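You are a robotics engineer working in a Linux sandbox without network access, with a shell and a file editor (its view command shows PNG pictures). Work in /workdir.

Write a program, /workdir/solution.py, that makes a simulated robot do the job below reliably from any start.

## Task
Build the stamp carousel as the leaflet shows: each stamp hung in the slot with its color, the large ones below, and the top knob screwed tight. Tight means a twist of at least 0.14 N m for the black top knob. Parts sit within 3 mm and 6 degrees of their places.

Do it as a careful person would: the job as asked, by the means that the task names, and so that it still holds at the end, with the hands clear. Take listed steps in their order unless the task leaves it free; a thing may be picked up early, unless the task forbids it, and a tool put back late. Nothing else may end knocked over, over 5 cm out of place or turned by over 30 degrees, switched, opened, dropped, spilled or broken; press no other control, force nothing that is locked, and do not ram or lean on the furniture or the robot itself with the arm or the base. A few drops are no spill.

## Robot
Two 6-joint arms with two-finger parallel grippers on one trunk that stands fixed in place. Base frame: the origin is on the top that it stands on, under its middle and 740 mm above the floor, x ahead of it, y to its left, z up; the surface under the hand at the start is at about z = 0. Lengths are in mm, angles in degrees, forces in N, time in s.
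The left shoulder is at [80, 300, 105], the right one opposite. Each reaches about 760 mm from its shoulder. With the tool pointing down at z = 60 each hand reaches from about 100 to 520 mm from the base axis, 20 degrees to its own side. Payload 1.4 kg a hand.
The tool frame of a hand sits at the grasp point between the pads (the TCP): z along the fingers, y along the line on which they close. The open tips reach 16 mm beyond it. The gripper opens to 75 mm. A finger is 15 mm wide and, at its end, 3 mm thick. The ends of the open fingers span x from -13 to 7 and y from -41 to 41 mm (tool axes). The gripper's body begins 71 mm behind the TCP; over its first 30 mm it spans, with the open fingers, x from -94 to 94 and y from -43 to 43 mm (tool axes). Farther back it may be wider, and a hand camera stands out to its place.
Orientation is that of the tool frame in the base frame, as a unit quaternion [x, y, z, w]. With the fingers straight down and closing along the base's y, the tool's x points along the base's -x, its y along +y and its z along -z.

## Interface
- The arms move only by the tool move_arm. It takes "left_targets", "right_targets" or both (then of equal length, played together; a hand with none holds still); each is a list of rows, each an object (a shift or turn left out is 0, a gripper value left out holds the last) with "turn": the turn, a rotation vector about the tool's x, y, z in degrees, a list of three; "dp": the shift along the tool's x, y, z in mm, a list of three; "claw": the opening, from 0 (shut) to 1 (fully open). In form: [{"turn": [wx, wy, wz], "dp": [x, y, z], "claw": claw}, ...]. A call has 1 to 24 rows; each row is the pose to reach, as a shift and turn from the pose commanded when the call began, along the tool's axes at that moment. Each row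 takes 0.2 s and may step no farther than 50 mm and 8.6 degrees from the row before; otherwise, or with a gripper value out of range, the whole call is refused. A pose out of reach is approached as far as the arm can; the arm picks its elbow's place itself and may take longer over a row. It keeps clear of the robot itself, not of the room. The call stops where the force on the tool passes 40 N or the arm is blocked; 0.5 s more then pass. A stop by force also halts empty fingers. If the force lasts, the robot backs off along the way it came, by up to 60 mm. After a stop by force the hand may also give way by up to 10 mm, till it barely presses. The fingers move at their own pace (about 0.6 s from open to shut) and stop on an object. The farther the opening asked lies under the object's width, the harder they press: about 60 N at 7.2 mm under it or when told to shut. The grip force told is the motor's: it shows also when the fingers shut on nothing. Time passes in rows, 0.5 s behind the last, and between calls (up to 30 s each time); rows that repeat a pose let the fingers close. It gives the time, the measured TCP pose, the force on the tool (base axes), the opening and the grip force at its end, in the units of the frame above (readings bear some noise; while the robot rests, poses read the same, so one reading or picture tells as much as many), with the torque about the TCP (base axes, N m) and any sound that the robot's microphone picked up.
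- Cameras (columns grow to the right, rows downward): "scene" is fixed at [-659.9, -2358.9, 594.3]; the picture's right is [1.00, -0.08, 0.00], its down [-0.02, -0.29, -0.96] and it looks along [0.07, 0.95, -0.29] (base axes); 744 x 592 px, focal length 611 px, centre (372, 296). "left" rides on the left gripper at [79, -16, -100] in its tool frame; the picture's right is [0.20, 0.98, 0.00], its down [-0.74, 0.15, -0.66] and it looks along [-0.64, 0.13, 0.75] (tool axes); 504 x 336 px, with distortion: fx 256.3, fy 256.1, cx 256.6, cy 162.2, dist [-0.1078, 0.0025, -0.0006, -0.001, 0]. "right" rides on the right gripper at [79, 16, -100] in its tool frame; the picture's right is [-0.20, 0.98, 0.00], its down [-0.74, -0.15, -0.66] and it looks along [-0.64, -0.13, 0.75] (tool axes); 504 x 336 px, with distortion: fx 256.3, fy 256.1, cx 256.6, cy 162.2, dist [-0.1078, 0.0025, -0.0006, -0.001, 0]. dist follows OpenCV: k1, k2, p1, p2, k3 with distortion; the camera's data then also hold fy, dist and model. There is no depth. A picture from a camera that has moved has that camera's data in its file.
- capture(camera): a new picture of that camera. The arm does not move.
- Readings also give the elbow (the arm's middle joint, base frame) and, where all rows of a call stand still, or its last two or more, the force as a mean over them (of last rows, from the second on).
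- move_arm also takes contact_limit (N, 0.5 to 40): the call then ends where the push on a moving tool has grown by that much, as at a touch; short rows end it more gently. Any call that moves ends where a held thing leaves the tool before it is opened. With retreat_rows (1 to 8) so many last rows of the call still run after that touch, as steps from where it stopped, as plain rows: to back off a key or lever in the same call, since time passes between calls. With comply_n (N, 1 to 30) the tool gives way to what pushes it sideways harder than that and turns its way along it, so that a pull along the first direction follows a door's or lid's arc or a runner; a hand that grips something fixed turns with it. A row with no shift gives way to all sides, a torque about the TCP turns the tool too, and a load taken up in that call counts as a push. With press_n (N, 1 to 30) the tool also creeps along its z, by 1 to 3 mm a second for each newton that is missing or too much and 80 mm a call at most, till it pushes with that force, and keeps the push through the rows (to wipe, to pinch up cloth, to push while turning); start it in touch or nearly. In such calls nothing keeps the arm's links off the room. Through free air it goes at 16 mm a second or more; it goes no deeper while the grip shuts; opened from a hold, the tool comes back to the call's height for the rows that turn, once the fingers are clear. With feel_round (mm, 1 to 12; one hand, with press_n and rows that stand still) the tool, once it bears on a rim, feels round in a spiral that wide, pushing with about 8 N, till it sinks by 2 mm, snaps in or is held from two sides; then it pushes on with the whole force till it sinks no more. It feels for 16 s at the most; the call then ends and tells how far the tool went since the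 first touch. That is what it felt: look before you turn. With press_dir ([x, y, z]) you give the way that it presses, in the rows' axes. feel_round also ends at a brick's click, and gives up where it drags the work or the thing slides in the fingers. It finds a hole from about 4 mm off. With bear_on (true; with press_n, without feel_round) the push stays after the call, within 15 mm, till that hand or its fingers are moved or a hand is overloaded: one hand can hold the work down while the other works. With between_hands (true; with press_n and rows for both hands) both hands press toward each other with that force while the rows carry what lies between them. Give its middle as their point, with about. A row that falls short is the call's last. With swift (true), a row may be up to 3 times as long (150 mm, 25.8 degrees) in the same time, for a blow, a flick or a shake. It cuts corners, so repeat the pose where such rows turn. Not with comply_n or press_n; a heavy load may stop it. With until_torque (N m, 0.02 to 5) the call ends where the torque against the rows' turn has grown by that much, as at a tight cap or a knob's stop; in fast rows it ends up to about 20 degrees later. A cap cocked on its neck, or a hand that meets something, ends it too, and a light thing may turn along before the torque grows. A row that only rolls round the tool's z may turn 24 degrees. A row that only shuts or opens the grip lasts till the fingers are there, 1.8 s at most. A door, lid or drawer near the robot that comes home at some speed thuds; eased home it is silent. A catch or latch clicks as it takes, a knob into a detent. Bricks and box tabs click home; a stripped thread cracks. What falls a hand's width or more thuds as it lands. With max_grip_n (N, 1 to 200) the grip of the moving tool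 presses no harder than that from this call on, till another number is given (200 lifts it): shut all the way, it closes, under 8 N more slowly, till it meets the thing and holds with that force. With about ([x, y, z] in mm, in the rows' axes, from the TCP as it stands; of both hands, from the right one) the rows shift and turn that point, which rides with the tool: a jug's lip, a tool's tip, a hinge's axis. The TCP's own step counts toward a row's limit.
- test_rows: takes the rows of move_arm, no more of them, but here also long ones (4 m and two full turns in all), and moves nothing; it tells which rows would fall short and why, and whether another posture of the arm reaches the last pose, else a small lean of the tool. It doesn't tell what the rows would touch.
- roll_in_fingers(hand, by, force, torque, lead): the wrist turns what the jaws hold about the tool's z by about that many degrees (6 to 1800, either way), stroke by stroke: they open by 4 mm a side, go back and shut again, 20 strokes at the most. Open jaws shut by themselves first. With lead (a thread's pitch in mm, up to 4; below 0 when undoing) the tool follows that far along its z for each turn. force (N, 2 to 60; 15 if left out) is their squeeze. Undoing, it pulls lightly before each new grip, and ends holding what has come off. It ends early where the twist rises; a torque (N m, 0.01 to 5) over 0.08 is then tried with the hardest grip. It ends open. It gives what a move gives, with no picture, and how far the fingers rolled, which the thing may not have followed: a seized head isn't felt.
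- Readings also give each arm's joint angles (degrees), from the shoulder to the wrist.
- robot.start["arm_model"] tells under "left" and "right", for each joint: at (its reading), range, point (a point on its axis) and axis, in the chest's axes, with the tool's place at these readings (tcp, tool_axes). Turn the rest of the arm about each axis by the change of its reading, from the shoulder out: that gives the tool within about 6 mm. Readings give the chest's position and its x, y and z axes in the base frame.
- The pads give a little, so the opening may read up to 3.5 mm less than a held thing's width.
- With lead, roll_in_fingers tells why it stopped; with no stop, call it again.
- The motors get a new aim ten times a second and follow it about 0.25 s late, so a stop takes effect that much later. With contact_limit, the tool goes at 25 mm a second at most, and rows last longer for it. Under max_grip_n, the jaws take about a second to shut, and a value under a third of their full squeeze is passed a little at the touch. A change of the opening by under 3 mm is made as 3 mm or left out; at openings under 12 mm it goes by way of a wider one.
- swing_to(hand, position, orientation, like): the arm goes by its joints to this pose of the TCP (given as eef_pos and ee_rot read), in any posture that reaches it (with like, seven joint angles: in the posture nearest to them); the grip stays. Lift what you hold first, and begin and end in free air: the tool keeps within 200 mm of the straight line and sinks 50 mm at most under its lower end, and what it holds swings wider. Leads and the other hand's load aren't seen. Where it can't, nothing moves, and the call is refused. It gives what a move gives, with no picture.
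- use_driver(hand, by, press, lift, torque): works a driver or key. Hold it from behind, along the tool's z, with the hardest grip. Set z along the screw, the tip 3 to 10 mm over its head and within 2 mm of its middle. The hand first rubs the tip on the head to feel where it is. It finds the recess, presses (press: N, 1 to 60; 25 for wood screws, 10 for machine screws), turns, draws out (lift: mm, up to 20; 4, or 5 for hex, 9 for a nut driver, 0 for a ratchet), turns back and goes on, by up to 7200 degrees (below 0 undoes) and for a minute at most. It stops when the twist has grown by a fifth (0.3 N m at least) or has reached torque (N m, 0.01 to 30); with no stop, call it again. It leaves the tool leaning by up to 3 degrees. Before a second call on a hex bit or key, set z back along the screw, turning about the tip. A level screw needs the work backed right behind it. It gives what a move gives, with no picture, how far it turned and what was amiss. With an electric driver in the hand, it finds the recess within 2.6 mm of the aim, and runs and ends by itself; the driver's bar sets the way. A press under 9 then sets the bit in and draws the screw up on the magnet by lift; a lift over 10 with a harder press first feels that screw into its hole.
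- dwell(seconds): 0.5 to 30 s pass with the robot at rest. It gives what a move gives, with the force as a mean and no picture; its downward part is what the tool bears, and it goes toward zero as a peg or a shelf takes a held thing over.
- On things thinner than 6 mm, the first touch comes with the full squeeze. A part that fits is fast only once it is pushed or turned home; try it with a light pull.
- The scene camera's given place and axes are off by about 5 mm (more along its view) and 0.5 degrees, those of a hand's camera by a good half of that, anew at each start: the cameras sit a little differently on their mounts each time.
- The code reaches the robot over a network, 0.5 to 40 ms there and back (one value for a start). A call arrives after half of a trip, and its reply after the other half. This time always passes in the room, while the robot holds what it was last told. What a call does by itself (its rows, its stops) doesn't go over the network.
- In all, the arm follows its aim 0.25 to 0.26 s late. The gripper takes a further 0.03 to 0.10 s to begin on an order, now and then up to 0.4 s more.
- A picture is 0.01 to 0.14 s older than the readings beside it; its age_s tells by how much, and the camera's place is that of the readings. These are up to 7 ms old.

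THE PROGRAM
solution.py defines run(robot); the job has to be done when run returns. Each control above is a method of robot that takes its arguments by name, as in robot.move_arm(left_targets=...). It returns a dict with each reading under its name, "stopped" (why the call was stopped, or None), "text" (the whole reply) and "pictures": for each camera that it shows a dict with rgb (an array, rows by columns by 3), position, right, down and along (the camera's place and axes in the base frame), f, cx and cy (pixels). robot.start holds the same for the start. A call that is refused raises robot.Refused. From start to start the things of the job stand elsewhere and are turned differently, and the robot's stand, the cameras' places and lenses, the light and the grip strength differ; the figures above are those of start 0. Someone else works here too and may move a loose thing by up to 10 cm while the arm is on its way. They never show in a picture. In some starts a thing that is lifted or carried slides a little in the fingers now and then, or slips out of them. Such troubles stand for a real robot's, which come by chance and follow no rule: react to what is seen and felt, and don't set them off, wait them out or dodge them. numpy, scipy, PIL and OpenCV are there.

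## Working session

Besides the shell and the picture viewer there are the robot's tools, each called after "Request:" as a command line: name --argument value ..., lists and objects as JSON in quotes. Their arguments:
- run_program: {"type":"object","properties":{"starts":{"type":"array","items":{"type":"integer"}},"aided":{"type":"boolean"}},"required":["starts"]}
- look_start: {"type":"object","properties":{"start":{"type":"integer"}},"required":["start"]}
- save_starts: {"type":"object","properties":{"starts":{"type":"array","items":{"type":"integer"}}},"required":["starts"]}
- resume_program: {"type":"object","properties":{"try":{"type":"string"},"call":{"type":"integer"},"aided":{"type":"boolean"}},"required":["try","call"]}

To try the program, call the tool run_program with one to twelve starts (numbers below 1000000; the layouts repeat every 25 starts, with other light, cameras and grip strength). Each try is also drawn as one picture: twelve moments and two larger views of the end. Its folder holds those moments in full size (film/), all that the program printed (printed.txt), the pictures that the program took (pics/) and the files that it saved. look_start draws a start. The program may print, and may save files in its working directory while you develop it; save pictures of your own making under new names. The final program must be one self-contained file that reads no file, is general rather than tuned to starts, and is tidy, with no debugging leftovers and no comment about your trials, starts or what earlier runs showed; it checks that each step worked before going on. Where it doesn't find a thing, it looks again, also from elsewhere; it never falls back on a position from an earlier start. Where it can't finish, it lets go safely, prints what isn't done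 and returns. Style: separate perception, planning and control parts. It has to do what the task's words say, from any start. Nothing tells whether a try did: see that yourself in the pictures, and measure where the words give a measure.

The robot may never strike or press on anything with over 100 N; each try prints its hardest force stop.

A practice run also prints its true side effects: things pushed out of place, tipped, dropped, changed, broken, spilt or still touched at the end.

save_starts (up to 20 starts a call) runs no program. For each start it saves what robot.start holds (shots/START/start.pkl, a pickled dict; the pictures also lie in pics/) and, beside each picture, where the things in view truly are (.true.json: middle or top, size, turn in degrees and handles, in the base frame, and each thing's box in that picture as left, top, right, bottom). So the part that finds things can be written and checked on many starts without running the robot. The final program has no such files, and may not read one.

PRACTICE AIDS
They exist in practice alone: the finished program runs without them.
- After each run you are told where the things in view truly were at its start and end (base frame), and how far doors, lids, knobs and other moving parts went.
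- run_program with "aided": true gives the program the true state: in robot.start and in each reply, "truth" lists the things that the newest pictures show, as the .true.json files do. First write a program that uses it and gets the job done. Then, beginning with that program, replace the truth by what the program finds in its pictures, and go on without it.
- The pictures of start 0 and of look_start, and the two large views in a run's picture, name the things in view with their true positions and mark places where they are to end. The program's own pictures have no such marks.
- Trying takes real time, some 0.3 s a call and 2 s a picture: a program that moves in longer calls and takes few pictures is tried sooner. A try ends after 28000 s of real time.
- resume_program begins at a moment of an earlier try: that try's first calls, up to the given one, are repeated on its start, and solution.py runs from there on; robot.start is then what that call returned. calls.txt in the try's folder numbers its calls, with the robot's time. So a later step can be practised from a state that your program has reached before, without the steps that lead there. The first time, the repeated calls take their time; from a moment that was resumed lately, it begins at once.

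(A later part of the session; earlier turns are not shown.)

```bash
cd /workdir; cat src/g_space.py; cat src/m_job.py
```

```text
# ======================================================================================
# Planning: free space, routes and places to look from
# ======================================================================================

def balls(points, radius):
    return np.concatenate([points, np.broadcast_to(radius, points.shape[:-1])[..., None]], -1)


def hand_balls(hand, opening):
    """The fingers, gripper and camera as balls (x, y, z, radius) in the tool's frame."""
    pieces = [balls(box(np.linspace(-83, -3, 6), np.linspace(-40, 40, 6), [-73]), 12),
              balls(box((-69, -44, -19), (-26, 0, 26), [-102]), 27),
              balls(np.array([[22, 0, -116], [42, -5, -116], [62, -10, -116]]) * [1, SIDES[hand], 1], 14),
              balls(np.array([[87, -17 * SIDES[hand], -110]]), 27)]
    for z in (14.5, 9, 2, -7, -18, -31, -45, -54):
        back, radius = np.interp(z, FINGER[:, 0], FINGER[:, 1]), np.interp(z, FINGER[:, 0], FINGER[:, 2]) / 2
        x = np.linspace(back + radius, FINGER_EDGE - radius, int((FINGER_EDGE - back) / (6 + radius)) + 1)
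        pieces.append(balls(box(x, np.array([-1, 1]) * (opening / 2 + radius), [z]), radius))
    return np.concatenate(pieces)


def arm_balls(points):
    """Balls along the arm from the middle of the upper arm to the wrist's motor."""
    places = np.r_[0.5, 0.75, np.linspace(1, 2, 7), 2.5, 3, 4]
    return balls(np.maximum(1 - abs(places[:, None] - np.arange(5)), 0) @ points, 46)


def own_room(joints, hand):
    """The room between a hand and the base plates and upper arms, its own and the parked arm's.
    The robot stops the hand well short of them, at a room of about 7. The wrist also has to stay
    ahead of the axis on which the arm swivels, as the robot cannot steer it over that."""
    spheres = np.array([(-56, 0, -59, 67), (82, -18.5 * SIDES[hand], -120, 19), (-4.5, 52, -61, 20), (-4.5, -52, -61, 20),
                        (1, 41, -5, 13.5), (1, -41, -5, 13.5)])
    points, tools = links(joints)
    centres = apply(tools, spheres[:, :3])
    other = OTHER[hand]
    plate, across, room = box([2], (-71, 71), [46]), (arm_base(other) - arm_base(hand))[:3, 3], []
    for start, end, radius in ((*plate, 37.5), (points[:, None, 0], points[:, None, 1], 46),
                               (*plate + across, 47), (*links(parked(other))[0][:2] + across, 52)):
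        share = np.clip(np.sum((centres - start) * (end - start), -1) / np.sum((end - start) ** 2, -1), 0, 1)
        room.append(np.linalg.norm(centres - start - share[..., None] * (end - start), axis=-1) - spheres[:, 3] - radius)
    return np.minimum(7 + np.min(room, (0, 2)) / 2, np.sum(points[:, 3] * direction(joints[:, 0]), -1) - 30)


@dataclass
class Bench:
    """The bounds of the work: its sides, the leaflets that lean back from a line in front and end
    on the left, and the edge beyond which other work lies flat on the table to the right."""
    sides: tuple
    front: float = 540.0
    leaflets_end: float = np.inf
    other_work: float = -np.inf

    def room(self, x, y, z):
        ahead = np.maximum(0.88 * (self.front + 0.5 * z - x), y - self.leaflets_end)
        beside = np.minimum(y - self.sides[0], self.sides[1] - y)
        return np.minimum(np.minimum(ahead, beside), np.maximum(y - self.other_work, z - 32))


class Space:
    """What an arm has to keep clear of: upright columns, the robot's body, the bench's bounds and a floor."""

    FAR, TIP_GRACE = 30.0, 11.0

    def __init__(self, model, columns, bench, floor=0.0):
        self.model, self.bench, self.floor = model, bench, floor
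        self.columns = np.array(columns, np.float32)

    def around(self, spheres):
        """The clearance, up to FAR, of each set of balls in a stack."""
        x, y, z, radius = np.moveaxis(spheres.astype(np.float32), -1, 0)
        free = np.minimum((np.minimum(self.bench.room(x, y, z), body_room(x, y, z)) - radius).min(-1), self.FAR)
        low = np.stack([(axis - radius).min(-1) for axis in (x, y, z)], -1)[:, None] - self.FAR
        high = np.stack([(axis + radius).max(-1) for axis in (x, y, z)], -1)[:, None] + self.FAR
        cx, cy, size, bottom, top = self.columns.T
        close = np.all((low < np.c_[cx + size, cy + size, top]) & (high > np.c_[cx - size, cy - size, bottom]), -1)
        for index in np.flatnonzero(close.any(0)):
            near = close[:, index]
            beside = np.hypot(x[near] - cx[index], y[near] - cy[index]) - size[index]
            beyond = np.maximum(bottom[index] - z[near], z[near] - top[index])
            distance = np.hypot(np.maximum(beside, 0), np.maximum(beyond, 0))
            distance += np.minimum(np.maximum(beside, beyond), 0) - radius[near]
            free[near] = np.minimum(free[near], distance.min(-1))
        return free

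    def rooms(self, joints, opening, load=None):
        """For each setting of the joints: the room around the arm and the points that it carries,
        and their height. The fingertips count as higher than they are, as they have to reach down."""
        free, height = np.full((2, len(joints)), -99.0)
        local = hand_balls(self.model.hand, opening)
        valid = np.flatnonzero(joint_room(joints) > 0.5)
        for some in np.split(valid, np.arange(500, len(valid), 500)) if len(valid) else ():
            points, tools = self.model.links(joints[some])
            hand = balls(apply(tools, local[:, :3]), local[:, 3])
            height[some] = np.min(hand[..., 2] - local[:, 3] + self.TIP_GRACE * (local[:, 2] > -10), -1)
            free[some] = np.min([self.around(hand), self.around(arm_balls(points)),
                                 own_room(joints[some], self.model.hand)], 0)
            if load is not None:
                carried = apply(tools, load)
                height[some] = np.minimum(height[some], carried[..., 2].min(-1))
                free[some] = np.minimum(free[some], self.around(balls(carried, 0)))
        return free, height

    def clearance(self, joints, opening):
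        free, height = self.rooms(joints, opening)
        return np.minimum(free, height - self.floor)

    def costs(self, tools, opening):
        """For each sequence of tool poses: how awkward it is, and infinity where it is not possible."""
        joints = self.model.joints(tools)
        room = joint_ease(joints).min(-1)
        free = np.zeros(room.shape)
        free[room > 3] = self.clearance(joints[room > 3].reshape(-1, 6), opening).reshape(-1, tools.shape[-3]).min(1)
        costs = 7 * np.clip(1 - room / 15, 0, 1) ** 4 + 4 * np.clip(1 - free / 14, 0, 1) ** 2
        costs += np.sum((abs(joints[..., 4:]).max(-2) / [80, 160]) ** 2, -1)
        return np.where(free > 3, costs, np.inf)


def joint_ease(joints):
    """The joints' room to their limits, where a stretched elbow counts as a limit too."""
    return np.minimum(joint_room(joints), np.nan_to_num((joints[..., 2] - FOREARM_BEND) ** 2 / 60, nan=-90))


def joint_line(start, goal):
    return np.linspace(start, goal, int(abs(goal - start) @ JOINT_LEVERS / 22) + 2)


def find_route(space, start, goal, opening, load=None, margin=22.0):
    """A clear path of the joints, or None. Trees grow from both ends, mostly upward, until they meet."""
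    tightest, lowest = space.rooms(np.array([start, goal]), opening, load)
    places = links(np.array([start, goal]))[1][:, :3, 3]

    def farthest(a, b):
        """How far the line from a to b is clear. Near the ends, room and height need only grow."""
        line = joint_line(a, b)[1:]
        away = np.linalg.norm(links(line)[1][:, None, :3, 3] - places, axis=2)
        free, height = space.rooms(line, opening, load)
        clear = ((free >= np.minimum(margin, (tightest - 1.5 + 0.15 * away).min(1)))
                 & (height >= np.minimum(space.floor + margin, (lowest - 3 + 0.2 * away).min(1))))
        return b if clear.all() else line[clear.argmin() - 2] if clear.argmin() > 1 else None

    def grow(branches, target):
        branch = min(branches, key=lambda branch: np.linalg.norm((branch[-1] - target) * JOINT_LEVERS))
        tip = farthest(branch[-1], target)
        if tip is not None:
            branches.append(branch + [tip])
        return tip

    def shortened(stops):
        stops = [a + (b - a) * share for a, b in zip(stops, stops[1:]) for share in (0, 0.33, 0.67)] + [goal]
        path, at = [start], 0
        while at < len(stops) - 1:
            at = next((to for to in range(len(stops) - 1, at, -1) if farthest(stops[at], stops[to]) is stops[to]), at + 1)
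            path.extend(joint_line(path[-1], stops[at])[1:])
        return np.array(path[1:])

    chance, trees = np.random.default_rng(0), ([[start]], [[goal]])
    if farthest(start, goal) is goal:
        return joint_line(start, goal)[1:]
    for attempt in range(200):
        side = attempt % 2
        target = trees[side][chance.integers(len(trees[side]))][-1] + chance.uniform(8, 40) * chance.normal(
            [0, -0.7, -0.2, -0.3, 0, 0], [0.6, 0.6, 0.7, 0.6, 0.3, 0.4])
        tip = grow(trees[side], np.clip(target, JOINT_LOW + 4, JOINT_HIGH - 4))
        if tip is not None and grow(trees[1 - side], tip) is tip:
            return shortened(trees[0][-1] + trees[1][-1][-2::-1])
    return None


def high_lookouts():
    """Settings of the joints that hold the hand above the tallest thing of the kit."""
    ahead = solve_joints(np.array([tool_pose((reach, 0, 265), 0, tilt)
                                   for reach, tilt in ((230, 29), (310, 29), (390, 33), (470, 47))]))
    turns = [(swivel, 0, 0, 0, sway, roll) for swivel in range(-90, 91, 15) for sway in (-25, 0, 25)
             for roll in (-110, -60, 0, 60, 110)]
    return (ahead[:, None] + np.array(turns)).reshape(-1, 6)


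def choose_lookouts(space, view, points, need, most):
    """Lookouts that together show each point as often as is needed, and the need that is left."""
    settings = high_lookouts()
    settings = settings[space.clearance(settings, SHUT) > 22]
    quality = sight_quality(view, space.model.camera(settings), points)
    chosen = []
    while len(chosen) < most and len(settings):
        gains = np.minimum(quality, need).sum(1)
        best = gains.argmax()
        if gains[best] < 0.015 * len(points):
            break
        chosen.append(settings[best])
        need = np.maximum(need - quality[best], 0)
        quality[abs(settings - settings[best]).max(1) < 28] = 0
    return sorted(chosen, key=lambda joints: (joints[5], joints[0])), need


# ======================================================================================
# The job
# ======================================================================================

class Unfinished(Exception):
    """The job cannot go on."""


class Job(Fitter):
    LOOSE_KINDS = [kind for kind in SHAPES if kind not in WHEELS and kind != "foot"]

    def __init__(self, robot):
        super().__init__(robot)
        self.lenses = {hand: self.look(arm, robot.start) for hand, arm in self.arms.items()}
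        self.focus = None

    @property
    def stretch(self):
        """The range of y in which the kit may lie."""
        return self.scene.pose[1, 3] + np.array([-450, 560]) if self.scene.one("foot") else (-700, 1100)

    def raise_hands(self):
        for arm in self.arms.values():
            arm.synchronize()
            place = arm.pose[:3, 3]
            arm.slide(tool_pose([*place[:2], 265], heading(place - arm.model.base[:3, 3]), 33), speed=25, end="roughly")

    def look_over(self, hand, points, need, most):
        """Pictures from above that show the points as often as is needed, and the need that is left."""
        space, views = self.planner.space(hand, floor=POST_TOP + 7), []
        chosen, need = choose_lookouts(space, self.lenses[hand], points, need, most)
        for joints in chosen:
            with suppress(Trouble):
                views.append(self.look_from(hand, space.model.tool(joints)))
        return views, need

    def look_round(self, views):
        """Adds pictures of the whole table from above, and finds the wheels and the foot on the way."""
        points = table_grid((20, 545), (-700, 1100), 26).reshape(-1, 3) + 20 * UP
        reach = {hand: np.linalg.norm(points - arm_base(hand)[:3, 3], axis=1) for hand in SIDES}
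        needs = {hand: np.where(points[:, 1] * side > -60, 2.5, 1.0) * (reach[hand] > 70) * (reach[hand] < 740)
                 for hand, side in SIDES.items()}
        for hand in list(SIDES) * 3:
            need, (low, high) = needs[hand], self.stretch
            need *= (points[:, 1] > low) & (points[:, 1] < high)
            wheels = [wheel.centre for wheel in self.scene.parts if wheel.kind in WHEELS and wheel.resting]
            if hand not in self.planner.hands:
                need += sum(4.0 * (np.linalg.norm(points - wheel, axis=1) < 90) for wheel in wheels)
            new, needs[hand] = self.look_over(hand, points, need, 6)
            views += new
            self.scene.find_wheels(new)
            self.scene.discover(views, ["foot"], self.stretch, 0.66)

    def find_missing(self, views):
        """Finds the parts in these pictures, with a close look wherever one may be."""
        visited = []
        for attempt in range(9):
            leads = self.scene.discover(views, self.LOOSE_KINDS, self.stretch, 0.7)
            leads = [lead for lead in leads if all(np.linalg.norm(lead - old) > 45 for old in visited)]
            if not self.scene.missing() or not leads:
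                break
            visited.append(leads[0])
            for side in range(2):
                with suppress(Trouble):
                    views.append(self.look_closely(leads[0] + 30 * UP))
                    self.scene.review(views[-1])
        self.scene.discover(views, self.LOOSE_KINDS, self.stretch, 0.58)

    def survey(self, views):
        for attempt in range(2):
            self.look_round(views)
            if self.scene.one("foot"):
                self.find_missing(views)
            if not self.scene.missing():
                break
        if not all(self.scene.one(kind) for kind in ("foot", *WHEELS)):
            raise Unfinished("the foot and both wheels were not all found")
        self.scene.read_colors(views)

    def begin(self):
        views = list(self.lenses.values())
        self.scene.find_wheels(views)
        self.raise_hands()
        self.survey(views)

    def read_label(self, stamp):
        stamp.inspected += 1
        view = self.look_closely(stamp.pose[:3, 3] + 12 * UP, stamp.pose[:3, 1])
        self.confirm(view, stamp)

    def search(self, part):
        """Looks for a lost part around the place where it was last known: from above, closely, then everywhere."""
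        centre, views = part.pose[:3, 3] * [1, 1, 0] + 20 * UP, []
        points = centre + table_grid((-150, 151), (-150, 151), 25).reshape(-1, 3)
        for hand in sorted(self.planner.hands, key=lambda hand: gap(arm_base(hand), part.pose)[0]):
            for view in self.look_over(hand, points, 2.5, 3)[0]:
                views.append(view)
                self.scene.review(view)
            if self.scene.refind(views, part, 220, 0.7):
                return
        for shift in [np.zeros(3)] * 2 + list(circle(110, count=5)):
            with suppress(Trouble):
                views.append(self.look_closely(centre + shift))
                self.scene.review(views[-1])
                if self.scene.refind(views[-2:], part, 240, 0.66):
                    return
        self.look_round(views)
        if not self.scene.refind(views, part, 500, 0.66):
            part.abandoned = True
            raise Trouble(f"the {part} was not found")

    def advance(self, parts, plan):
        """Does the next thing that one of these parts needs; plan chooses among those on the table."""
        for held in filter(None, map(self.scene.held_by, self.arms.values())):
            step = plan([held]) if held in parts and not held.askew else Step(np.inf)
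            return self.perform(step if step.cost < np.inf else self.planner.clear_away([held]))
        for part in parts:
            self.focus = part
            if part.lost:
                return self.search(part)
            if part.lying:
                parts, plan = [part], self.planner.clear_away
                break
            if not part.resting:
                return self.perform(self.planner.reseat(part)) if part.kind in STAMPS else self.inspect(part)
            if part.kind in STAMPS and part.label < 0.6 and part.inspected < 3:
                return self.read_label(part)
        step = plan(parts)
        if step.cost == np.inf:
            step = self.planner.make_way(parts[0])
        if parts[0].lying and step.part in (None, parts[0]):
            step = self.planner.push(parts[0]) or step
        parts[0].abandoned = step.cost == np.inf
        return self.perform(step)

    def perform(self, step):
        if step.cost == np.inf:
            raise Trouble("no hand can do the next step")
        self.focus = step.part
        {"take": self.take, "push": self.push, "table": self.leave, "post": self.thread, "slot": self.hang,
         "turn": self.turn}[step.action](step)

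    def persist(self, pending, act, patience):
        """Acts on the parts that pending lists until there are none, and tries again after trouble.
        A part that keeps giving trouble waits until the others have had their turn."""
        troubles = []
        for attempt in range(5 * patience):
            parts = [part for part in pending() if not part.abandoned]
            parts = [part for part in parts if troubles.count(part) < 6] or parts
            if not parts or len(troubles) > patience:
                return
            try:
                act(parts)
            except Trouble as trouble:
                print(f"Trying again: {trouble}.")
                troubles.append(self.focus)
                self.planner.shun()
                for arm in self.arms.values():
                    self.notice_loss(arm)

    def make_room(self):
        """Moves what stands too near the post, before the large wheel comes over it."""
        def pending():
            return [part for part in self.scene.parts if not part.fitted and part.kind != "large wheel"
                    and (not part.resting or self.planner.in_the_way(part))]

        self.persist(pending, lambda parts: self.advance(parts[:1], self.planner.clear_away), 16)

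    def fit(self, kind, plan):
        def pending():
            return [part for part in self.scene.all_of(kind) if not part.fitted]

        self.persist(pending, lambda parts: self.advance(parts, plan), 12 + 2 * COUNTS[kind])
        if kind in self.scene.missing():
            self.survey([])
        for part in pending():
            part.abandoned = False
        self.persist(pending, lambda parts: self.advance(parts, plan), 14)
        if kind in SEATS and (pending() or kind in self.scene.missing()):
            raise Unfinished(f"the {kind} could not be fitted")

    def build(self):
        self.begin()
        for kind in SEATS:
            if kind == "large wheel":
                self.make_room()
            self.fit(kind, self.planner.thread)
            if kind in CARRIES:
                self.fit(CARRIES[kind], self.planner.hang)
        knob = self.scene.one("knob")
        self.persist(lambda: [knob] * (not knob.tight),
                     lambda parts: self.tighten(knob) if knob.fitted else self.advance(parts, self.planner.thread), 12)

    def finish(self):
        """Puts down what is still held, clears the hands, and tells what is not done."""
        for arm in self.arms.values():
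            self.persist(lambda: [part for part in [self.scene.held_by(arm)] if part],
                         lambda parts: self.leave(self.planner.clear_away(parts)), 3)
        for arm in self.arms.values():
            with suppress(Trouble):
                self.park(arm)
        undone = [f"{part} not fitted" for part in self.scene.parts if not part.fitted]
        undone += [f"{kind} not found" for kind in self.scene.missing()]
        undone += ["knob not tight"] * (not any(part.tight for part in self.scene.parts))
        print("Not done: " + ", ".join(undone) + "." if undone else "The carousel is built and its knob is tight.")


def run(robot):
    job = Job(robot)
    try:
        job.build()
    except (Unfinished, Trouble) as reason:
        print(f"Stopping: {reason}.")
    job.finish()
```

```bash
cd /workdir; cat src/l_skills.py
```

```text
# ======================================================================================
# Control: what the hands can do. Each skill checks its result and raises Trouble otherwise.
# ======================================================================================

class Hands:
    """Moving, looking, taking and leaving."""

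    def __init__(self, robot):
        self.robot, self.scene = robot, Scene()
        self.arms = {hand: Arm(robot, hand, model) for hand, model in self.scene.map.models.items()}
        self.planner, self.active = Planner(self.scene, self.arms), None

    def look(self, arm, reply=None):
        picture = (reply or self.robot.capture(camera=arm.hand))["pictures"][arm.hand]
        return View(picture, arm.model, arm.joints, arm.sense, arm.opening)

    def drive(self, arm, joints, end):
        if arm is not self.active:
            self.active = arm
            arm.synchronize()
        route = self.planner.route(arm, joints) if joint_room(joints) > 0.5 else None
        if route is None:
            raise Trouble("no clear way")
        arm.follow(route, end=end)

    def park(self, arm):
        if abs(arm.joints - parked(arm.hand)).max() > 6:
            self.drive(arm, parked(arm.hand), "roughly")

    def travel(self, arm, tool, end="rest"):
        """Brings the tool to a pose through free air, with the other arm out of the way."""
        self.park(self.arms[OTHER[arm.hand]])
        self.planner.last = (arm.hand, tool)
        self.drive(arm, arm.model.joints(tool), end)

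    def look_from(self, hand, tool):
        arm = self.arms[hand]
        if arm.opening > 2 * SHUT:
            arm.grip(SHUT)
        self.travel(arm, tool, "roughly")
        return self.look(arm)

    def look_closely(self, point, facing=None):
        """A close picture of a point, each time from another side."""
        view = self.look_from(*self.planner.close_look(point, facing))
        self.planner.shun()
        return view

    def has_hold(self, arm, part):
        return -3.5 < arm.opening - GRIPS[part.kind].width < (5.5 if lean_of(part.pose) > 45 else 3.5)

    def close_on(self, arm, part, pose):
        """Grips the part that is at this pose."""
        grip = GRIPS[part.kind]
        arm.grip(0, grip.force)
        if not self.has_hold(arm, part):
            arm.grip(grip.narrow_opening)
            raise Trouble(f"the fingers missed the {part}")
        offset = inverse(arm.pose) @ pose
        part.place = Attached(arm, shifted(offset, apply(offset, [grip.height * UP])[0] * [0, -1, 0]))
        part.fitted, arm.friction.payload = False, grip.weight

    def look_at_held(self, arm, part, shape=None):
        """A picture in which the part's seat in the fingers has been measured anew."""
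        view = self.look(arm)
        if not self.has_hold(arm, part):
            raise Trouble(f"the {part} left the fingers")
        if not part.askew:
            self.scene.measure_held(view, part, shape)
        return view

    def release(self, arm, opening):
        self.scene.settle(self.scene.held_by(arm))
        arm.friction.payload = 0.0
        arm.grip(opening)

    def notice_loss(self, arm):
        """Tells whether the arm has just lost what it held."""
        part = self.scene.held_by(arm)
        if part and not self.has_hold(arm, part):
            self.release(arm, GRIPS[part.kind].narrow_opening)
            return True
        return False

    @contextmanager
    def way_out(self, arm, *poses):
        """Leaves a narrow place through these poses if something goes wrong in it."""
        try:
            yield
        except Trouble:
            if self.notice_loss(arm):
                poses = [shifted(arm.pose, max(poses[-1][2, 3] - arm.pose[2, 3], 15) * UP)]
            arm.slide(*poses, end="roughly")
            raise

    def look_down_way(self, arm, tool, way):
        """Looks at the table under the tool's pose from as high on the way up as shows it."""
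        slant, rise = WAYS[way][:2]
        poses = lifted(tool, slant, np.linspace(rise, min(rise, 27), 4))
        sights = apply(inverse(poses @ arm.model.mount), [tool[:3, 3] * [1, 1, 0]])[:, 0]
        arm.slide(poses[np.argmax(np.r_[-sights[:-1, 1] < 0.56 * sights[:-1, 2], True])], speed=20)
        return self.look(arm)

    def confirm(self, view, part):
        """The pose of a resting part in this picture; if it is not there, it is sought in it."""
        self.scene.review(view, skip=part)
        pose = part.pose if view.model.hides(view.joints, part.centre) else self.scene.measure(view, part)
        if pose is None:
            part.lost = not self.scene.refind([view], part, 125, 0.66)
            raise Trouble(f"the {part} is not where it was")
        return pose

    def confirm_from_elsewhere(self, part):
        """Checks on a part that the taking arm will hide from its own camera, if any hand can see it."""
        try:
            view = self.look_closely(part.centre)
        except Trouble:
            return
        self.confirm(view, part)

    def take(self, step):
        arm, part = self.arms[step.hand], step.part
        slant, rise = WAYS[step.way][:2]
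        if arm.model.hides(arm.model.joints(lifted(step.pose @ step.grasp, slant, np.array([20, rise]))), part.centre).any():
            self.confirm_from_elsewhere(part)
        arm.grip(GRIPS[part.kind].opening)
        self.travel(arm, lifted(step.pose @ step.grasp, slant, rise), "roughly")
        pose = self.confirm(self.look_down_way(arm, step.pose @ step.grasp, step.way), part)
        if gap(pose, step.pose)[1] > 25:
            raise Trouble(f"the {part} faces another way")
        tool = pose @ step.grasp
        self.planner.last = (arm.hand, tool)
        part.taken.append((arm.hand, step.grasp))
        with self.way_out(arm, lifted(tool, slant, rise)):
            arm.assure(lifted(tool, slant, rise * DOWN_AND_UP))
            arm.slide(lifted(tool, slant, min(rise, 20)), tool)
            if gap(arm.pose, tool)[0] > 2:
                arm.slide(tool)
            if gap(arm.pose, tool)[0] > (8 if part.lying else 4.5):
                raise Trouble(f"the fingers did not get round the {part}")
            self.close_on(arm, part, pose)
            arm.slide(lifted(tool, slant, rise), speed=16, end="roughly")
        self.look_at_held(arm, part)

    def leave(self, step):
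        arm, part = self.arms[step.hand], step.part
        slant, rise = WAYS[step.way][:2]
        self.travel(arm, lifted(step.pose @ step.grasp, slant, rise), "roughly")
        self.scene.review(self.look_at_held(arm, part))
        if self.scene.is_taken(step.pose[:3, 3], room=part.shape.radius + 4):
            raise Trouble("the place is not free")
        tool = min((step.pose @ turn @ inverse(part.place.offset) for turn in standing(0, 0, 0, [0, 180])),
                   key=lambda tool: gap(tool, arm.pose)[1])
        self.planner.last = (arm.hand, tool)
        with self.way_out(arm, lifted(tool, slant, rise)):
            arm.assure(lifted(tool, slant, rise * DOWN_AND_UP))
            arm.slide(lifted(tool, slant, rise), lifted(tool, slant, 8), speed=16, end="roughly")
            arm.slide(shifted(tool, -2 * UP), speed=4, end="touch")
            if part.pose[2, 3] > step.pose[2, 3] + 3:
                raise Trouble(f"the {part} did not come down to the table")
            self.release(arm, GRIPS[part.kind].opening)
            self.confirm(self.look_down_way(arm, tool, step.way), part)
        arm.slide(lifted(tool, slant, rise), speed=20, end="roughly")

    def push(self, step):
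        """Sets the fingertips down behind a toppled part and pushes it on. It then has to be sought."""
        arm, part = self.arms[step.hand], step.part
        start, end = part.pose @ step.grasp, step.pose @ step.grasp
        way = [shifted(end, hover_over(part)), shifted(start, hover_over(part)), start, end]
        arm.grip(PUSH_OPENING)
        self.travel(arm, way[0])
        self.planner.last = (arm.hand, start)
        arm.assure(np.concatenate([between(a, b, np.linspace(0, 1, 6)) for a, b in zip(way, way[1:])]))
        with self.way_out(arm, way[0]):
            arm.slide(way[1], start)
            part.place, part.lost = Place(between(part.pose, step.pose, [0.7])[0], part.place.rest), True
            arm.push_through(arm.joints_along(between(start, end, np.linspace(0, 1, 20)[1:])), contact_limit=18)
        arm.slide(between(start, end, [0.9])[0], way[0], end="roughly")


class Fitter(Hands):
    """Putting parts on the post, hanging stamps and screwing the knob."""

    def __init__(self, robot):
        super().__init__(robot)
        self.post_shifts = {hand: np.zeros(2) for hand in SIDES}

    def feel_for_post(self, arm, part, tool_at):
        """Stirs the part lightly on the post's tip, each time where the post is likeliest, until it slips on."""
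        spots = self.scene.pose[:2, 3] + self.post_shifts[arm.hand] + table_grid((-9, 9.1), (-9, 9.1), 0.5)[..., :2]
        odds = (1 + np.sum((spots - spots.mean((0, 1))) ** 2, -1) / 5) ** -1.5
        spiral = (direction(np.arange(0, 721, 45)) * np.linspace(0, 4, 17)[:, None] + 2.5 * arm.behind)[:, :2]
        for attempt in range(24):
            spot = spots[least(-cv2.GaussianBlur(odds, (0, 0), 2))]
            arm.slide(tool_at(spot, POST_TOP + 8), tool_at(spot, POST_TOP + 3), speed=5)
            tried = part.pose[:2, 3]
            arm.slide(tool_at(spot, POST_TOP), *(tool_at(spot + shift, POST_TOP - 6) for shift in spiral),
                      tool_at(spot + spiral[0], POST_TOP - 9), speed=2.5, end="push")
            caught = part.pose[2, 3] < POST_TOP - 1.2 and self.is_caught(arm, part)
            if caught and (part.kind != "knob" or self.takes_thread(arm, part)):
                self.post_shifts[arm.hand] = part.pose[:2, 3] - self.scene.pose[:2, 3]
                return
            odds *= 1 - 0.65 * np.exp(-np.sum((spots - tried) ** 2, -1) / 5)
            arm.slide(tool_at(spot, POST_TOP + 8), speed=5, end="touch")
            self.look_at_held(arm, part)
        raise Trouble(f"the {part} did not go on the post")

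    def is_caught(self, arm, part):
        """Whether the post keeps the part from being moved sideways."""
        middle, reached = arm.pose, []
        for shift in (6, -6):
            arm.slide(middle @ standing(0, shift), speed=4, end="push")
            reached.append(part.pose[:3, 3])
        arm.slide(shifted(middle, np.mean(reached, 0) - (middle @ part.place.offset)[:3, 3]), speed=4, end="touch")
        return np.linalg.norm(reached[0] - reached[1]) < 6

    def takes_thread(self, arm, knob):
        """Gives the knob a first turn; tells whether the thread then holds it against a light pull."""
        self.screw(arm, knob, knob.pose, -55, 5)
        start = arm.pose
        arm.slide(shifted(start, 7 * UP), speed=3, end="push")
        arm.relax()
        return arm.pose[2, 3] - start[2, 3] < 3.5

    def lower(self, arm, part, lowest):
        """Leads a part down the post. Lest it jam, the hand keeps a little behind, and more so after a jam."""
        goal, jams = shifted(arm.pose, arm.behind), 0
        while jams < 3:
            height = part.pose[2, 3]
            drop = min(height - lowest + 1, 12 + POST_TOP - height, 45)
            goal[2, 3] = arm.pose[2, 3] - drop
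            arm.slide(goal, speed=7, end="touch")
            miss = arm.pose[:3, 3] - goal[:3, 3]
            if miss[2] > 7:
                jams += 1
                goal = shifted(goal, arm.behind * (-3 if jams == 2 else 1) + (miss[2] + 4) * UP)
                arm.slide(goal, speed=5, end="touch")
            elif height - drop < lowest:
                return
            else:
                goal = shifted(goal, miss / 2)

    def thread(self, step):
        arm, part, yaw, lowest = self.arms[step.hand], step.part, yaw_of(step.pose), step.pose[2, 3]

        def tool_at(spot, height):
            return standing(*spot, height, yaw) @ inverse(part.place.offset)

        self.travel(arm, tool_at(self.scene.pose[:2, 3], POST_HOVER))
        self.look_at_held(arm, part)
        above = arm.pose
        with self.way_out(arm, above):
            self.feel_for_post(arm, part, tool_at)
            if part.kind == "knob":
                above = shifted(arm.pose, 25 * UP)
            else:
                self.lower(arm, part, lowest)
                self.look_at_held(arm, part)
                if part.pose[2, 3] > min(lowest + 15, POST_TOP - 8):
                    raise Trouble(f"the {part} sticks on the post")
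            self.release(arm, GRIPS[part.kind].opening)
            if part.kind not in WHEELS:
                part.fitted = self.scene.measure_threaded(self.look(arm), part)
        arm.slide(above, speed=20, end="roughly")

    def inspect(self, part):
        """Looks whether a part that was let go on the post sits at its place."""
        for attempt in range(3):
            view = self.look_closely(part.centre)
            part.fitted = (self.scene.measure_wheel if part.kind in WHEELS else self.scene.measure_threaded)(view, part)
            if part.fitted:
                return
        part.lost = True
        raise Trouble(f"the {part} is not on the post")

    def slot_tool(self, stamp, out, up):
        """The tool's pose at which the held stamp is that far out of its slot and above its seat."""
        return self.scene.seat_of(stamp, out, up) @ inverse(stamp.place.offset)

    def look_at_slot(self, arm, stamp, out, up):
        """The twist from its seat to the stamp that is held about there, as a new picture shows them."""
        wheel = self.scene.wheel_for(stamp)
        view = self.look_at_held(arm, stamp, hung_shape(wheel.kind, out, up))
        if not self.scene.measure_wheel(view, wheel) and out > 0:
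            raise Trouble("the wheel is not to be seen")
        return self.scene.miss_of(stamp)

    def hang(self, step):
        arm = self.arms[step.hand]
        self.travel(arm, self.slot_tool(step.part, *SLOT_HOVER), "roughly")
        self.insert(arm, step.part)

    def insert(self, arm, stamp):
        """Lines a held stamp up at the mouth of its slot, where all of it can be seen, and hangs it."""
        play = neck_play(self.scene.wheel_for(stamp).kind)
        with self.way_out(arm, self.slot_tool(stamp, *SLOT_HOVER)):
            for attempt in range(4):
                arm.slide(self.slot_tool(stamp, SLOT_MOUTH, play))
                miss = self.look_at_slot(arm, stamp, SLOT_MOUTH, play)
                if stamp.reversed:
                    stamp.note_label(0)
                    raise Trouble(f"the label of the {stamp} faces inward")
                if abs(miss[0]) > 25 or abs(miss[5]) > 30:
                    raise Trouble(f"the slot of the {stamp} is elsewhere")
                if abs(miss[0]) < 4 and abs(miss[5]) < 8:
                    break
        with self.way_out(arm, self.slot_tool(stamp, SLOT_MOUTH, play), self.slot_tool(stamp, *SLOT_HOVER)):
            arm.slide(*(self.slot_tool(stamp, *where) for where in ((SLOT_MOUTH - 8, play), (5, play), SLOT_END)),
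                      speed=5, end="touch")
        self.seat(arm, stamp)

    def seat(self, arm, stamp):
        """Sets down a stamp that is held over the end of its slot, and looks how it hangs."""
        play = neck_play(self.scene.wheel_for(stamp).kind)
        with self.way_out(arm, *(self.slot_tool(stamp, *where) for where in ((5, play), (SLOT_MOUTH, play), SLOT_HOVER))):
            miss = self.look_at_slot(arm, stamp, *SLOT_END)
            if abs(miss[0]) > 5 or abs(miss[1]) > 9:
                raise Trouble(f"the {stamp} is not in its slot")
            arm.slide(self.slot_tool(stamp, SLOT_END[0], 3), self.slot_tool(stamp, SLOT_END[0], 0), speed=3, end="touch")
        self.release(arm, GRIPS[stamp.kind].narrow_opening)
        arm.slide(shifted(arm.pose, 28 * UP), end="roughly")
        try:
            view = self.look_from(*self.planner.side_look(stamp))
        except Trouble:
            view = self.look(arm)
        self.check_hung(view, stamp)

    def check_hung(self, view, stamp):
        """Tells whether the picture shows a stamp in its slot, and notes if it hangs well there."""
        seen = self.scene.measure_wheel(view, self.scene.wheel_for(stamp)) and self.scene.measure_hung(view, stamp)
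        miss = self.scene.miss_of(stamp)
        straight = max(-miss[1] / 1.9, abs(miss[5]) / 3.6) < 1 + 0.15 * stamp.reseated
        stamp.fitted = seen and straight and not stamp.reversed
        return seen

    def turn(self, step):
        """Takes hold of a hanging stamp, leads the wheel round by it, and hangs it anew."""
        arm, stamp, wheel = self.arms[step.hand], step.part, self.scene.wheel_for(step.part)

        def grasp():
            return frame(self.scene.seat_of(stamp)[:3, :3], stamp.pose[:3, 3]) @ step.grasp

        arm.grip(GRIPS[stamp.kind].narrow_opening)
        self.travel(arm, shifted(grasp(), 28 * UP))
        if not self.check_hung(self.look(arm), stamp):
            stamp.lost = not any(self.check_hung(self.look_closely(stamp.centre), stamp) for attempt in range(2))
            raise Trouble(f"the {stamp} was not to be seen in its slot")
        if stamp.fitted and not step.angle:
            return
        stamp.reseated += not step.angle
        with self.way_out(arm, shifted(grasp(), 28 * UP)):
            arm.slide(shifted(grasp(), 20 * UP), grasp())
            self.close_on(arm, stamp, stamp.pose)
        post, angles = self.scene.pose, np.linspace(0, step.angle, int(abs(step.angle) / 5) + 1)
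        turns = post @ standing(0, 0, 0, angles) @ inverse(post)
        arc = turns @ self.slot_tool(stamp, *SLOT_LEAD) if step.angle else ()
        try:
            arm.slide(*arc, turns[-1] @ self.slot_tool(stamp, *SLOT_END), speed=12, end="touch")
        finally:
            turned_by = heading(stamp.centre - post[:3, 3]) - self.planner.slot_heading(stamp)
            wheel.place.offset = standing(0, 0, 0, turned_by) @ wheel.place.offset
            free = self.planner.has_passage(arm.hand, wheel, self.planner.slot_heading(stamp))
            (self.insert if free else self.seat)(arm, stamp)

    def screw(self, arm, knob, pose, angle, pace):
        """Turns the knob held at this pose, pace degrees a row; tells the angle made and if it resisted."""
        start, before = inverse(knob.place.offset), yaw_of(knob.pose)
        angles = np.linspace(0, angle, int(abs(angle) / pace) + 2)[1:]
        poses = standing(*pose[:2, 3], pose[2, 3] - 1 + PITCH * angles / 360, before + angles) @ start
        try:
            arm.push_through(arm.joints_along(poses), until_torque=0.17)
            resisted = False
        except Stopped:
            resisted = True
        return wrap(yaw_of(knob.pose) - before), resisted

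    def twist_harder(self, arm, knob, idle):
        """Leans on the knob in small steps; tells the torque beyond that of turning it freely."""
        start, torque = knob.pose, 0.0
        for angle in np.arange(1.5, 16, 1.5):
            arm.push_through(arm.joints_along((start @ standing(0, 0, 0, -angle) @ inverse(knob.place.offset))[None]))
            torque = max(torque, arm.torque - idle)
            if torque > 0.25:
                break
        return torque

    def tighten(self, knob):
        """Screws the knob down stroke by stroke until it resists with more than the torque asked for."""
        step, grip = self.planner.stroke(knob), GRIPS["knob"]
        if step.cost == np.inf:
            raise Trouble("no hand can turn the knob")
        arm, idle = self.arms[step.hand], []
        arm.grip(grip.narrow_opening)
        self.travel(arm, shifted(standing(*knob.pose[:3, 3]) @ step.grasp, 28 * UP), "roughly")
        arm.slide(standing(*knob.pose[:3, 3]) @ step.grasp)
        while not knob.tight and len(idle) < 70:
            with self.way_out(arm, shifted(arm.pose, 28 * UP)):
                if not self.scene.measure_threaded(self.look(arm), knob):
                    knob.fitted = False
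                    raise Trouble("the knob is not to be seen")
                pose = standing(*knob.pose[:3, 3])
                arm.slide(pose @ step.grasp)
                self.close_on(arm, knob, pose)
                try:
                    pace = 7 if pose[2, 3] > SEATS["knob"] + 3 else 3
                    angle, resisted = self.screw(arm, knob, pose, step.angle, pace)
                    if resisted and self.has_hold(arm, knob):
                        torque = self.twist_harder(arm, knob, np.median(idle or [0.14]))
                        knob.tight = torque > 0.19 and pose[2, 3] < SEATS["knob"] + 3
                    idle.append(arm.torque if not resisted else np.median(idle or [0.14]))
                    arm.relax()
                finally:
                    self.release(arm, grip.narrow_opening)
                    knob.fitted = True
            if not knob.tight:
                arm.slide(*pose @ standing(0, 0, 0, np.linspace(angle, 0, 12)) @ step.grasp, speed=38)
        arm.slide(shifted(arm.pose, 28 * UP), end="roughly")
```

```bash
cd /workdir; cat dev/ed.py; cat dev/w9.py | head -60; cat dev/tail.py | head -120
```

```text
import glob
def sub(old,new,count=1):
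    hits=[f for f in sorted(glob.glob('/workdir/src/*.py'))+['/workdir/dev/tail.py'] if old in open(f).read()]
    n=sum(open(f).read().count(old) for f in hits)
    if n==0 or (count and n!=count): print('!! FAILED',n,repr(old[:70])); return
    for f in hits:
        s=open(f).read(); open(f,'w').write(s.replace(old,new))
from w5 import *
def endgrasps(p,skews=(90,)):
    rest=p.place.rest; pts=apply(rest,p.shape.points); cx=(pts[:,0].min()+pts[:,0].max())/2
    t=tool_pose(np.zeros(3),np.array([90,270])[:,None],np.array([-42,-34,-25,-15,0,15,28,35,42,50.])).reshape(-1,4,4)@frame(position=(-1,0,-12))
    return inverse(rest)@shifted(raised(t,apply(rest,[p.shape.middle*UP])[0,2],0),[cx,0,0])
def topdrag(j,p):
    pts=apply(p.pose,p.shape.cloud); top=apply(p.pose,[9*UP])[0]; top[2]=pts[:,2].max()
    for hand in j.planner.hands:
        sp=j.planner.space(hand,[p])
        base=tool_pose(top,HEADINGS[:,None],np.array([-30,-15,0,15,30,45.])).reshape(-1,4,4)@frame(position=(-2,0,-16))
        ok=sp.costs(np.stack([base,shifted(base,20*UP)],1),SHUT)<np.inf
        if ok.any(): return True
    return False
def all_hard():
    yield from hard()
    j=job_at('058_start617',345); yield '617',345,j,next(p for p in j.scene.parts if p.lying)
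if __name__=='__main__':
  R=[]
  for run,n,j,p in all_hard():
    if j.planner.takes([p]): continue
    R.append([feasible(j,p,endgrasps(p),75),topdrag(j,p),rake(j,p)])
    print(run[-3:],str(p)[:12],where(j,p),R[-1])
  print(len(R),np.sum(np.array(R)>0,0))


# ---- development tail ----
import pickle as _pk, time as _tm, os as _os, sys as _sys
np.set_printoptions(precision=1, suppress=True, linewidth=170)
class _Rec:
    def __init__(s, robot): s._r = robot; s.start = robot.start; s.Refused = robot.Refused; s.n = 0; s.pics = 0; s.clock = 0; s.truth = {}; s.pairs = {}
    def __getattr__(s, n):
        if n.startswith('__'): raise AttributeError(n)
        def f(**k):
            r = getattr(s._r, n)(**k); s.n += 1; s.pics += n == 'capture'; s.clock = r.get('clock', s.clock)
            now = {t['name']: t for t in r.get('truth') or []}; s.truth.update(now)
            for name, t in now.items():
                w = now.get(name.split()[0] + ' stamp wheel')
                if w and name.endswith('stamp'): s.pairs[name] = (t, w)
            if VERBOSE and n == 'move_arm': _log('       reply', {x: r[x] for x in r if x.endswith('force') and x.split('_')[0] + '_targets' in k or ' ' in x and 'joint' not in x and 'chest' not in x})
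            for x in r:
                if 'leant' in x: _log('   LEANT', x); print('LEANT', s.n, x)
            for x in r:
                if 'out of reach' in x and n == 'move_arm': _log('   SHORT', x[:60], r[x][:200]); _pk.dump((s.n, k, s.before, {y: r[y] for y in r if y != 'pictures'}, s.cmd), open('short.pkl', 'ab'))
            if n != 'test_rows': s.before = {y: r[y] for y in r if 'joint' in y}
            if r.get('stopped'): _log('   STOP', r['stopped'][:150])
            snd = {x: r[x] for x in r if 'sound' in x or 'heard' in x}
            if snd: _log('   SOUND', snd)
            return r
        return f
    def __getstate__(s): return {}
_R = None; _F = open('trace.txt', 'w')
def _log(*a): print(f'[{_R.n} p{_R.pics} {_R.clock:.0f}s]', *a, file=_F, flush=True)
def _wrap(cls, name, pre=None, post=None):
    f = getattr(cls, name)
    def g(s, *a, **k):
        if pre: pre(s, *a, **k)
        r = f(s, *a, **k)
        if post: post(r, s, *a, **k)
        return r
    setattr(cls, name, g)
def _tilt(g): return np.arctan2(-g[2, 0], -g[2, 2]) / RAD
def _state(job):
    lenses, job.lenses = job.lenses, {h: copy.copy(v) for h, v in job.lenses.items()}
    for v in job.lenses.values(): v.rgb = v.light = None
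    _os.makedirs('st', exist_ok=True); _pk.dump(job, open(f'st/{_R.n}.pkl', 'wb')); job.lenses = lenses
_wrap(Job, 'advance', lambda s, *a: _state(s)); _wrap(Job, 'tighten', lambda s, *a: _state(s))
_wrap(Job, 'perform', lambda s, st: _log(st.action.upper(), st.hand, st.part, f'cost {st.cost:.1f}', '' if st.grasp is None else f'tilt {_tilt(st.grasp):.0f} way {st.way} ang {st.angle}', '' if st.pose is None else st.pose[:3, 3]))
_wrap(Job, 'look_round', None, lambda r, s, v: _log('round', len(v), s.planner.hands, [(str(p), p.pose[:2, 3]) for p in s.scene.parts]))
_wrap(Planner, 'side_look', None, lambda r, s, p: _log('  side look', r[0], f'tilt {_tilt(r[1]):.0f} aside {wrap(heading(-r[1][:3, 2]) - s.slot_heading(p)):.0f}'))
_wrap(Job, 'look_closely', lambda s, p, f=None: _log('  close look', p))
_wrap(Job, 'survey', None, lambda r, s, v: _log('SURVEY', *[f'{p}{p.pose[:2, 3].round()}{yaw_of(p.pose):.0f}/{p.label:.1f}' for p in s.scene.parts], s.scene.missing()))
for _n in ('read_label', 'search', 'inspect'): _wrap(Job, _n, lambda s, p, _n=_n: _log(_n.upper(), p))
_wrap(Job, 'close_on', None, lambda r, s, a, p, pose: _log('  width', a.opening))
_wrap(Job, 'look_at_slot', None, lambda r, s, a, p, *o: _log('  slot', r))
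_wrap(Job, 'is_caught', lambda s, a, p: _log('  tapped in', p.pose[:3, 3] - s.scene.pose[:3, 3]), lambda r, s, a, p: _log('  caught', r, p.pose[:3, 3] - s.scene.pose[:3, 3]))
_wrap(Job, 'takes_thread', None, lambda r, s, a, p: _log('  thread holds', r, p.pose[:3, 3] - s.scene.pose[:3, 3]))
_wrap(Job, 'lower', None, lambda r, s, a, p, l: _log('  lowered', p.pose[:3, 3] - s.scene.pose[:3, 3], l))
_wrap(Job, 'screw', None, lambda r, s, a, k, *x: _log('  screw', r, k.pose[:3, 3] - s.scene.pose[:3, 3], a.torque))
_wrap(Job, 'twist_harder', None, lambda r, s, a, k, idle: _log('  twist', r, idle))
_wrap(Job, 'release', lambda s, a, o: _log('  release at', s.scene.held_by(a).pose[:3, 3] - s.scene.pose[:3, 3]))
_wrap(Planner, 'shun', lambda s: _sys.exc_info()[1] and _log('  TROUBLE', _sys.exc_info()[1]))
_fits = []
_fs = fit_shape
def fit_shape(*a, **k):
    r = _fs(*a, **k); _fits.append(r); del _fits[:-20]; return r
def _best(): return f'sup {max((f.support for f in _fits), default=0):.2f} n {_fits[-1].samples if _fits else 0} x{len(_fits)}'
def _held(s, v, p, *a): _fits.clear(); s._o = p.place.offset
_wrap(Scene, 'measure_held', _held, lambda r, s, v, p, *a: _log('  held', r, _best(), to_twist(inverse(s._o) @ p.place.offset), f'label {p.label:.1f}', _err(p)))
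_wrap(Scene, 'measure', lambda *a: _fits.clear(), lambda r, s, v, p: _log('  seen', _best(), r is not None and to_twist(inverse(p.pose) @ r), f'label {p.label:.1f}'))
_wrap(Scene, 'measure_wheel', _held, lambda r, s, v, p: _log('  wheel', r, _best(), p.place.offset[:3, 3], f'yaw {yaw_of(p.pose):.1f} lean {lean_of(p.pose):.1f}'))
_wrap(Scene, 'measure_hung', lambda *a: _fits.clear(), lambda r, s, v, p: _log('  hung', r, _best(), s.miss_of(p), _hungerr(s, p)))
_wrap(Scene, 'measure_threaded', lambda *a: _fits.clear(), lambda r, s, v, p: _log('  threaded', r, _best(), (p.pose - s.pose)[:3, 3]))
_wrap(Scene, 'refind', lambda s, v, p, *a: setattr(s, '_p', p.pose), lambda r, s, v, p, *a: _log('  refind', p, a, r, (p.pose - s._p)[:2, 3], f'{wrap(yaw_of(p.pose) - yaw_of(s._p)):.0f} label {p.label:.1f} lean {lean_of(p.pose):.0f}', (_true(p) or {}).get('tilt')))
_wrap(Scene, 'discover', None, lambda r, s, v, kinds, st, least: len(kinds) > 1 and _log('  discover', len(v), least, s.missing(), [x[:2].round() for x in r[:3]]))
def _true(p):
    n = {'large wheel': 'large stamp wheel', 'small wheel': 'small stamp wheel'}.get(p.kind, str(p))
    return _R.truth.get(n) or next((t for k, t in _R.truth.items() if all(w in k for w in str(p).split())), None)
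def _slid(r, a, *poses, speed=10, end='rest'):
    if VERBOSE:
        job = _JOB[0]; p = job.scene.held_by(a)
        _log('     slide', end, 'miss', (a.pose - poses[-1])[:3, 3], 'part', p and (p.pose - job.scene.pose)[:3, 3], 'strain', a.strain)
_wrap(Arm, 'slide', None, _slid)
_JOB = []
_wrap(Arm, '_rows', lambda a, c: setattr(_R, 'cmd', (a.hand, a.command.copy(), np.array(c))))
def _assured(a, poses):
    try: _as(a, poses); ok = True
    except Trouble as e:
        ok = False; raise
    finally: _pk.dump((ok, _R.cmd), open('assure.pkl', 'ab'))
_as = Arm.assure; Arm.assure = _assured
_wrap(Job, "build", lambda s: _JOB.append(s))
def _halt(s, *a):
    if UNTIL and _R.n > UNTIL: raise SystemExit
_wrap(Job, 'advance', _halt)
VERBOSE = _os.path.exists('/workdir/dev/VERBOSE'); UNTIL = int(open('/workdir/dev/UNTIL').read()) if _os.path.exists('/workdir/dev/UNTIL') else 0
def _err(p):
    t = _true(p)
    return f"yawerr {wrap(yaw_of(p.pose) - t['yaw']):.0f} lean {lean_of(p.pose):.0f}/{t['tilt']}" if t and p.kind in STAMPS else ''
def _hungerr(s, p):
    t, w = _true(p), _true(s.wheel_for(p))
    if not (t and w): return ''
    d = np.subtract(t['centre'], w['centre']); n = WHEELS[s.wheel_for(p).kind]
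    return f"TRUE yaw {wrap(t['yaw'] - 90 - w['yaw'], 360 / n[1]):.0f} out {np.hypot(*d[:2]) - n[0] + SEAT_INSET:.1f}"
_REC = []
_DROPS = open('/workdir/dev/DROP').read().split(',') if _os.path.exists('/workdir/dev/DROP') else []
def _drop(r, s, st):
    k = next((d for d in _DROPS if d.strip() in str(st.part)), None)
    if k and lean_of(st.pose) < 45:
        _DROPS.remove(k); a = s.arms[st.hand]; rng = np.random.default_rng(_R.n)
        try: a.slide(a.pose @ frame(rot(0, rng.uniform(-20, 20)) @ rot(1, rng.choice([-15, 20]))))
        except Trouble: pass
        _log('DROP', st.part); s.release(a, 50); raise Trouble('dropped')
_wrap(Job, 'take', None, _drop)
def _verdict(job):
    T = dict(_R.truth); T.update({t['name']: t for t in _R.capture(camera='scene').get('truth') or []}); out = []
    if not T: return
    base = T['large stamp wheel']['centre']
    for n, z in (('long wooden sleeve', 50.5), ('large stamp wheel', 98), ('short wooden sleeve', 135.5), ('small stamp wheel', 173), ('brass collar', 192), ('black top knob', 211.5)):
        if n not in T: out.append('?' + n); continue
        d = np.subtract(T[n]['centre'], [*base[:2], z])
        if np.linalg.norm(d) > 2.5: out.append(f'!{n} {d}')
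    for p in job.scene.parts:
        if p.kind in STAMPS:
```

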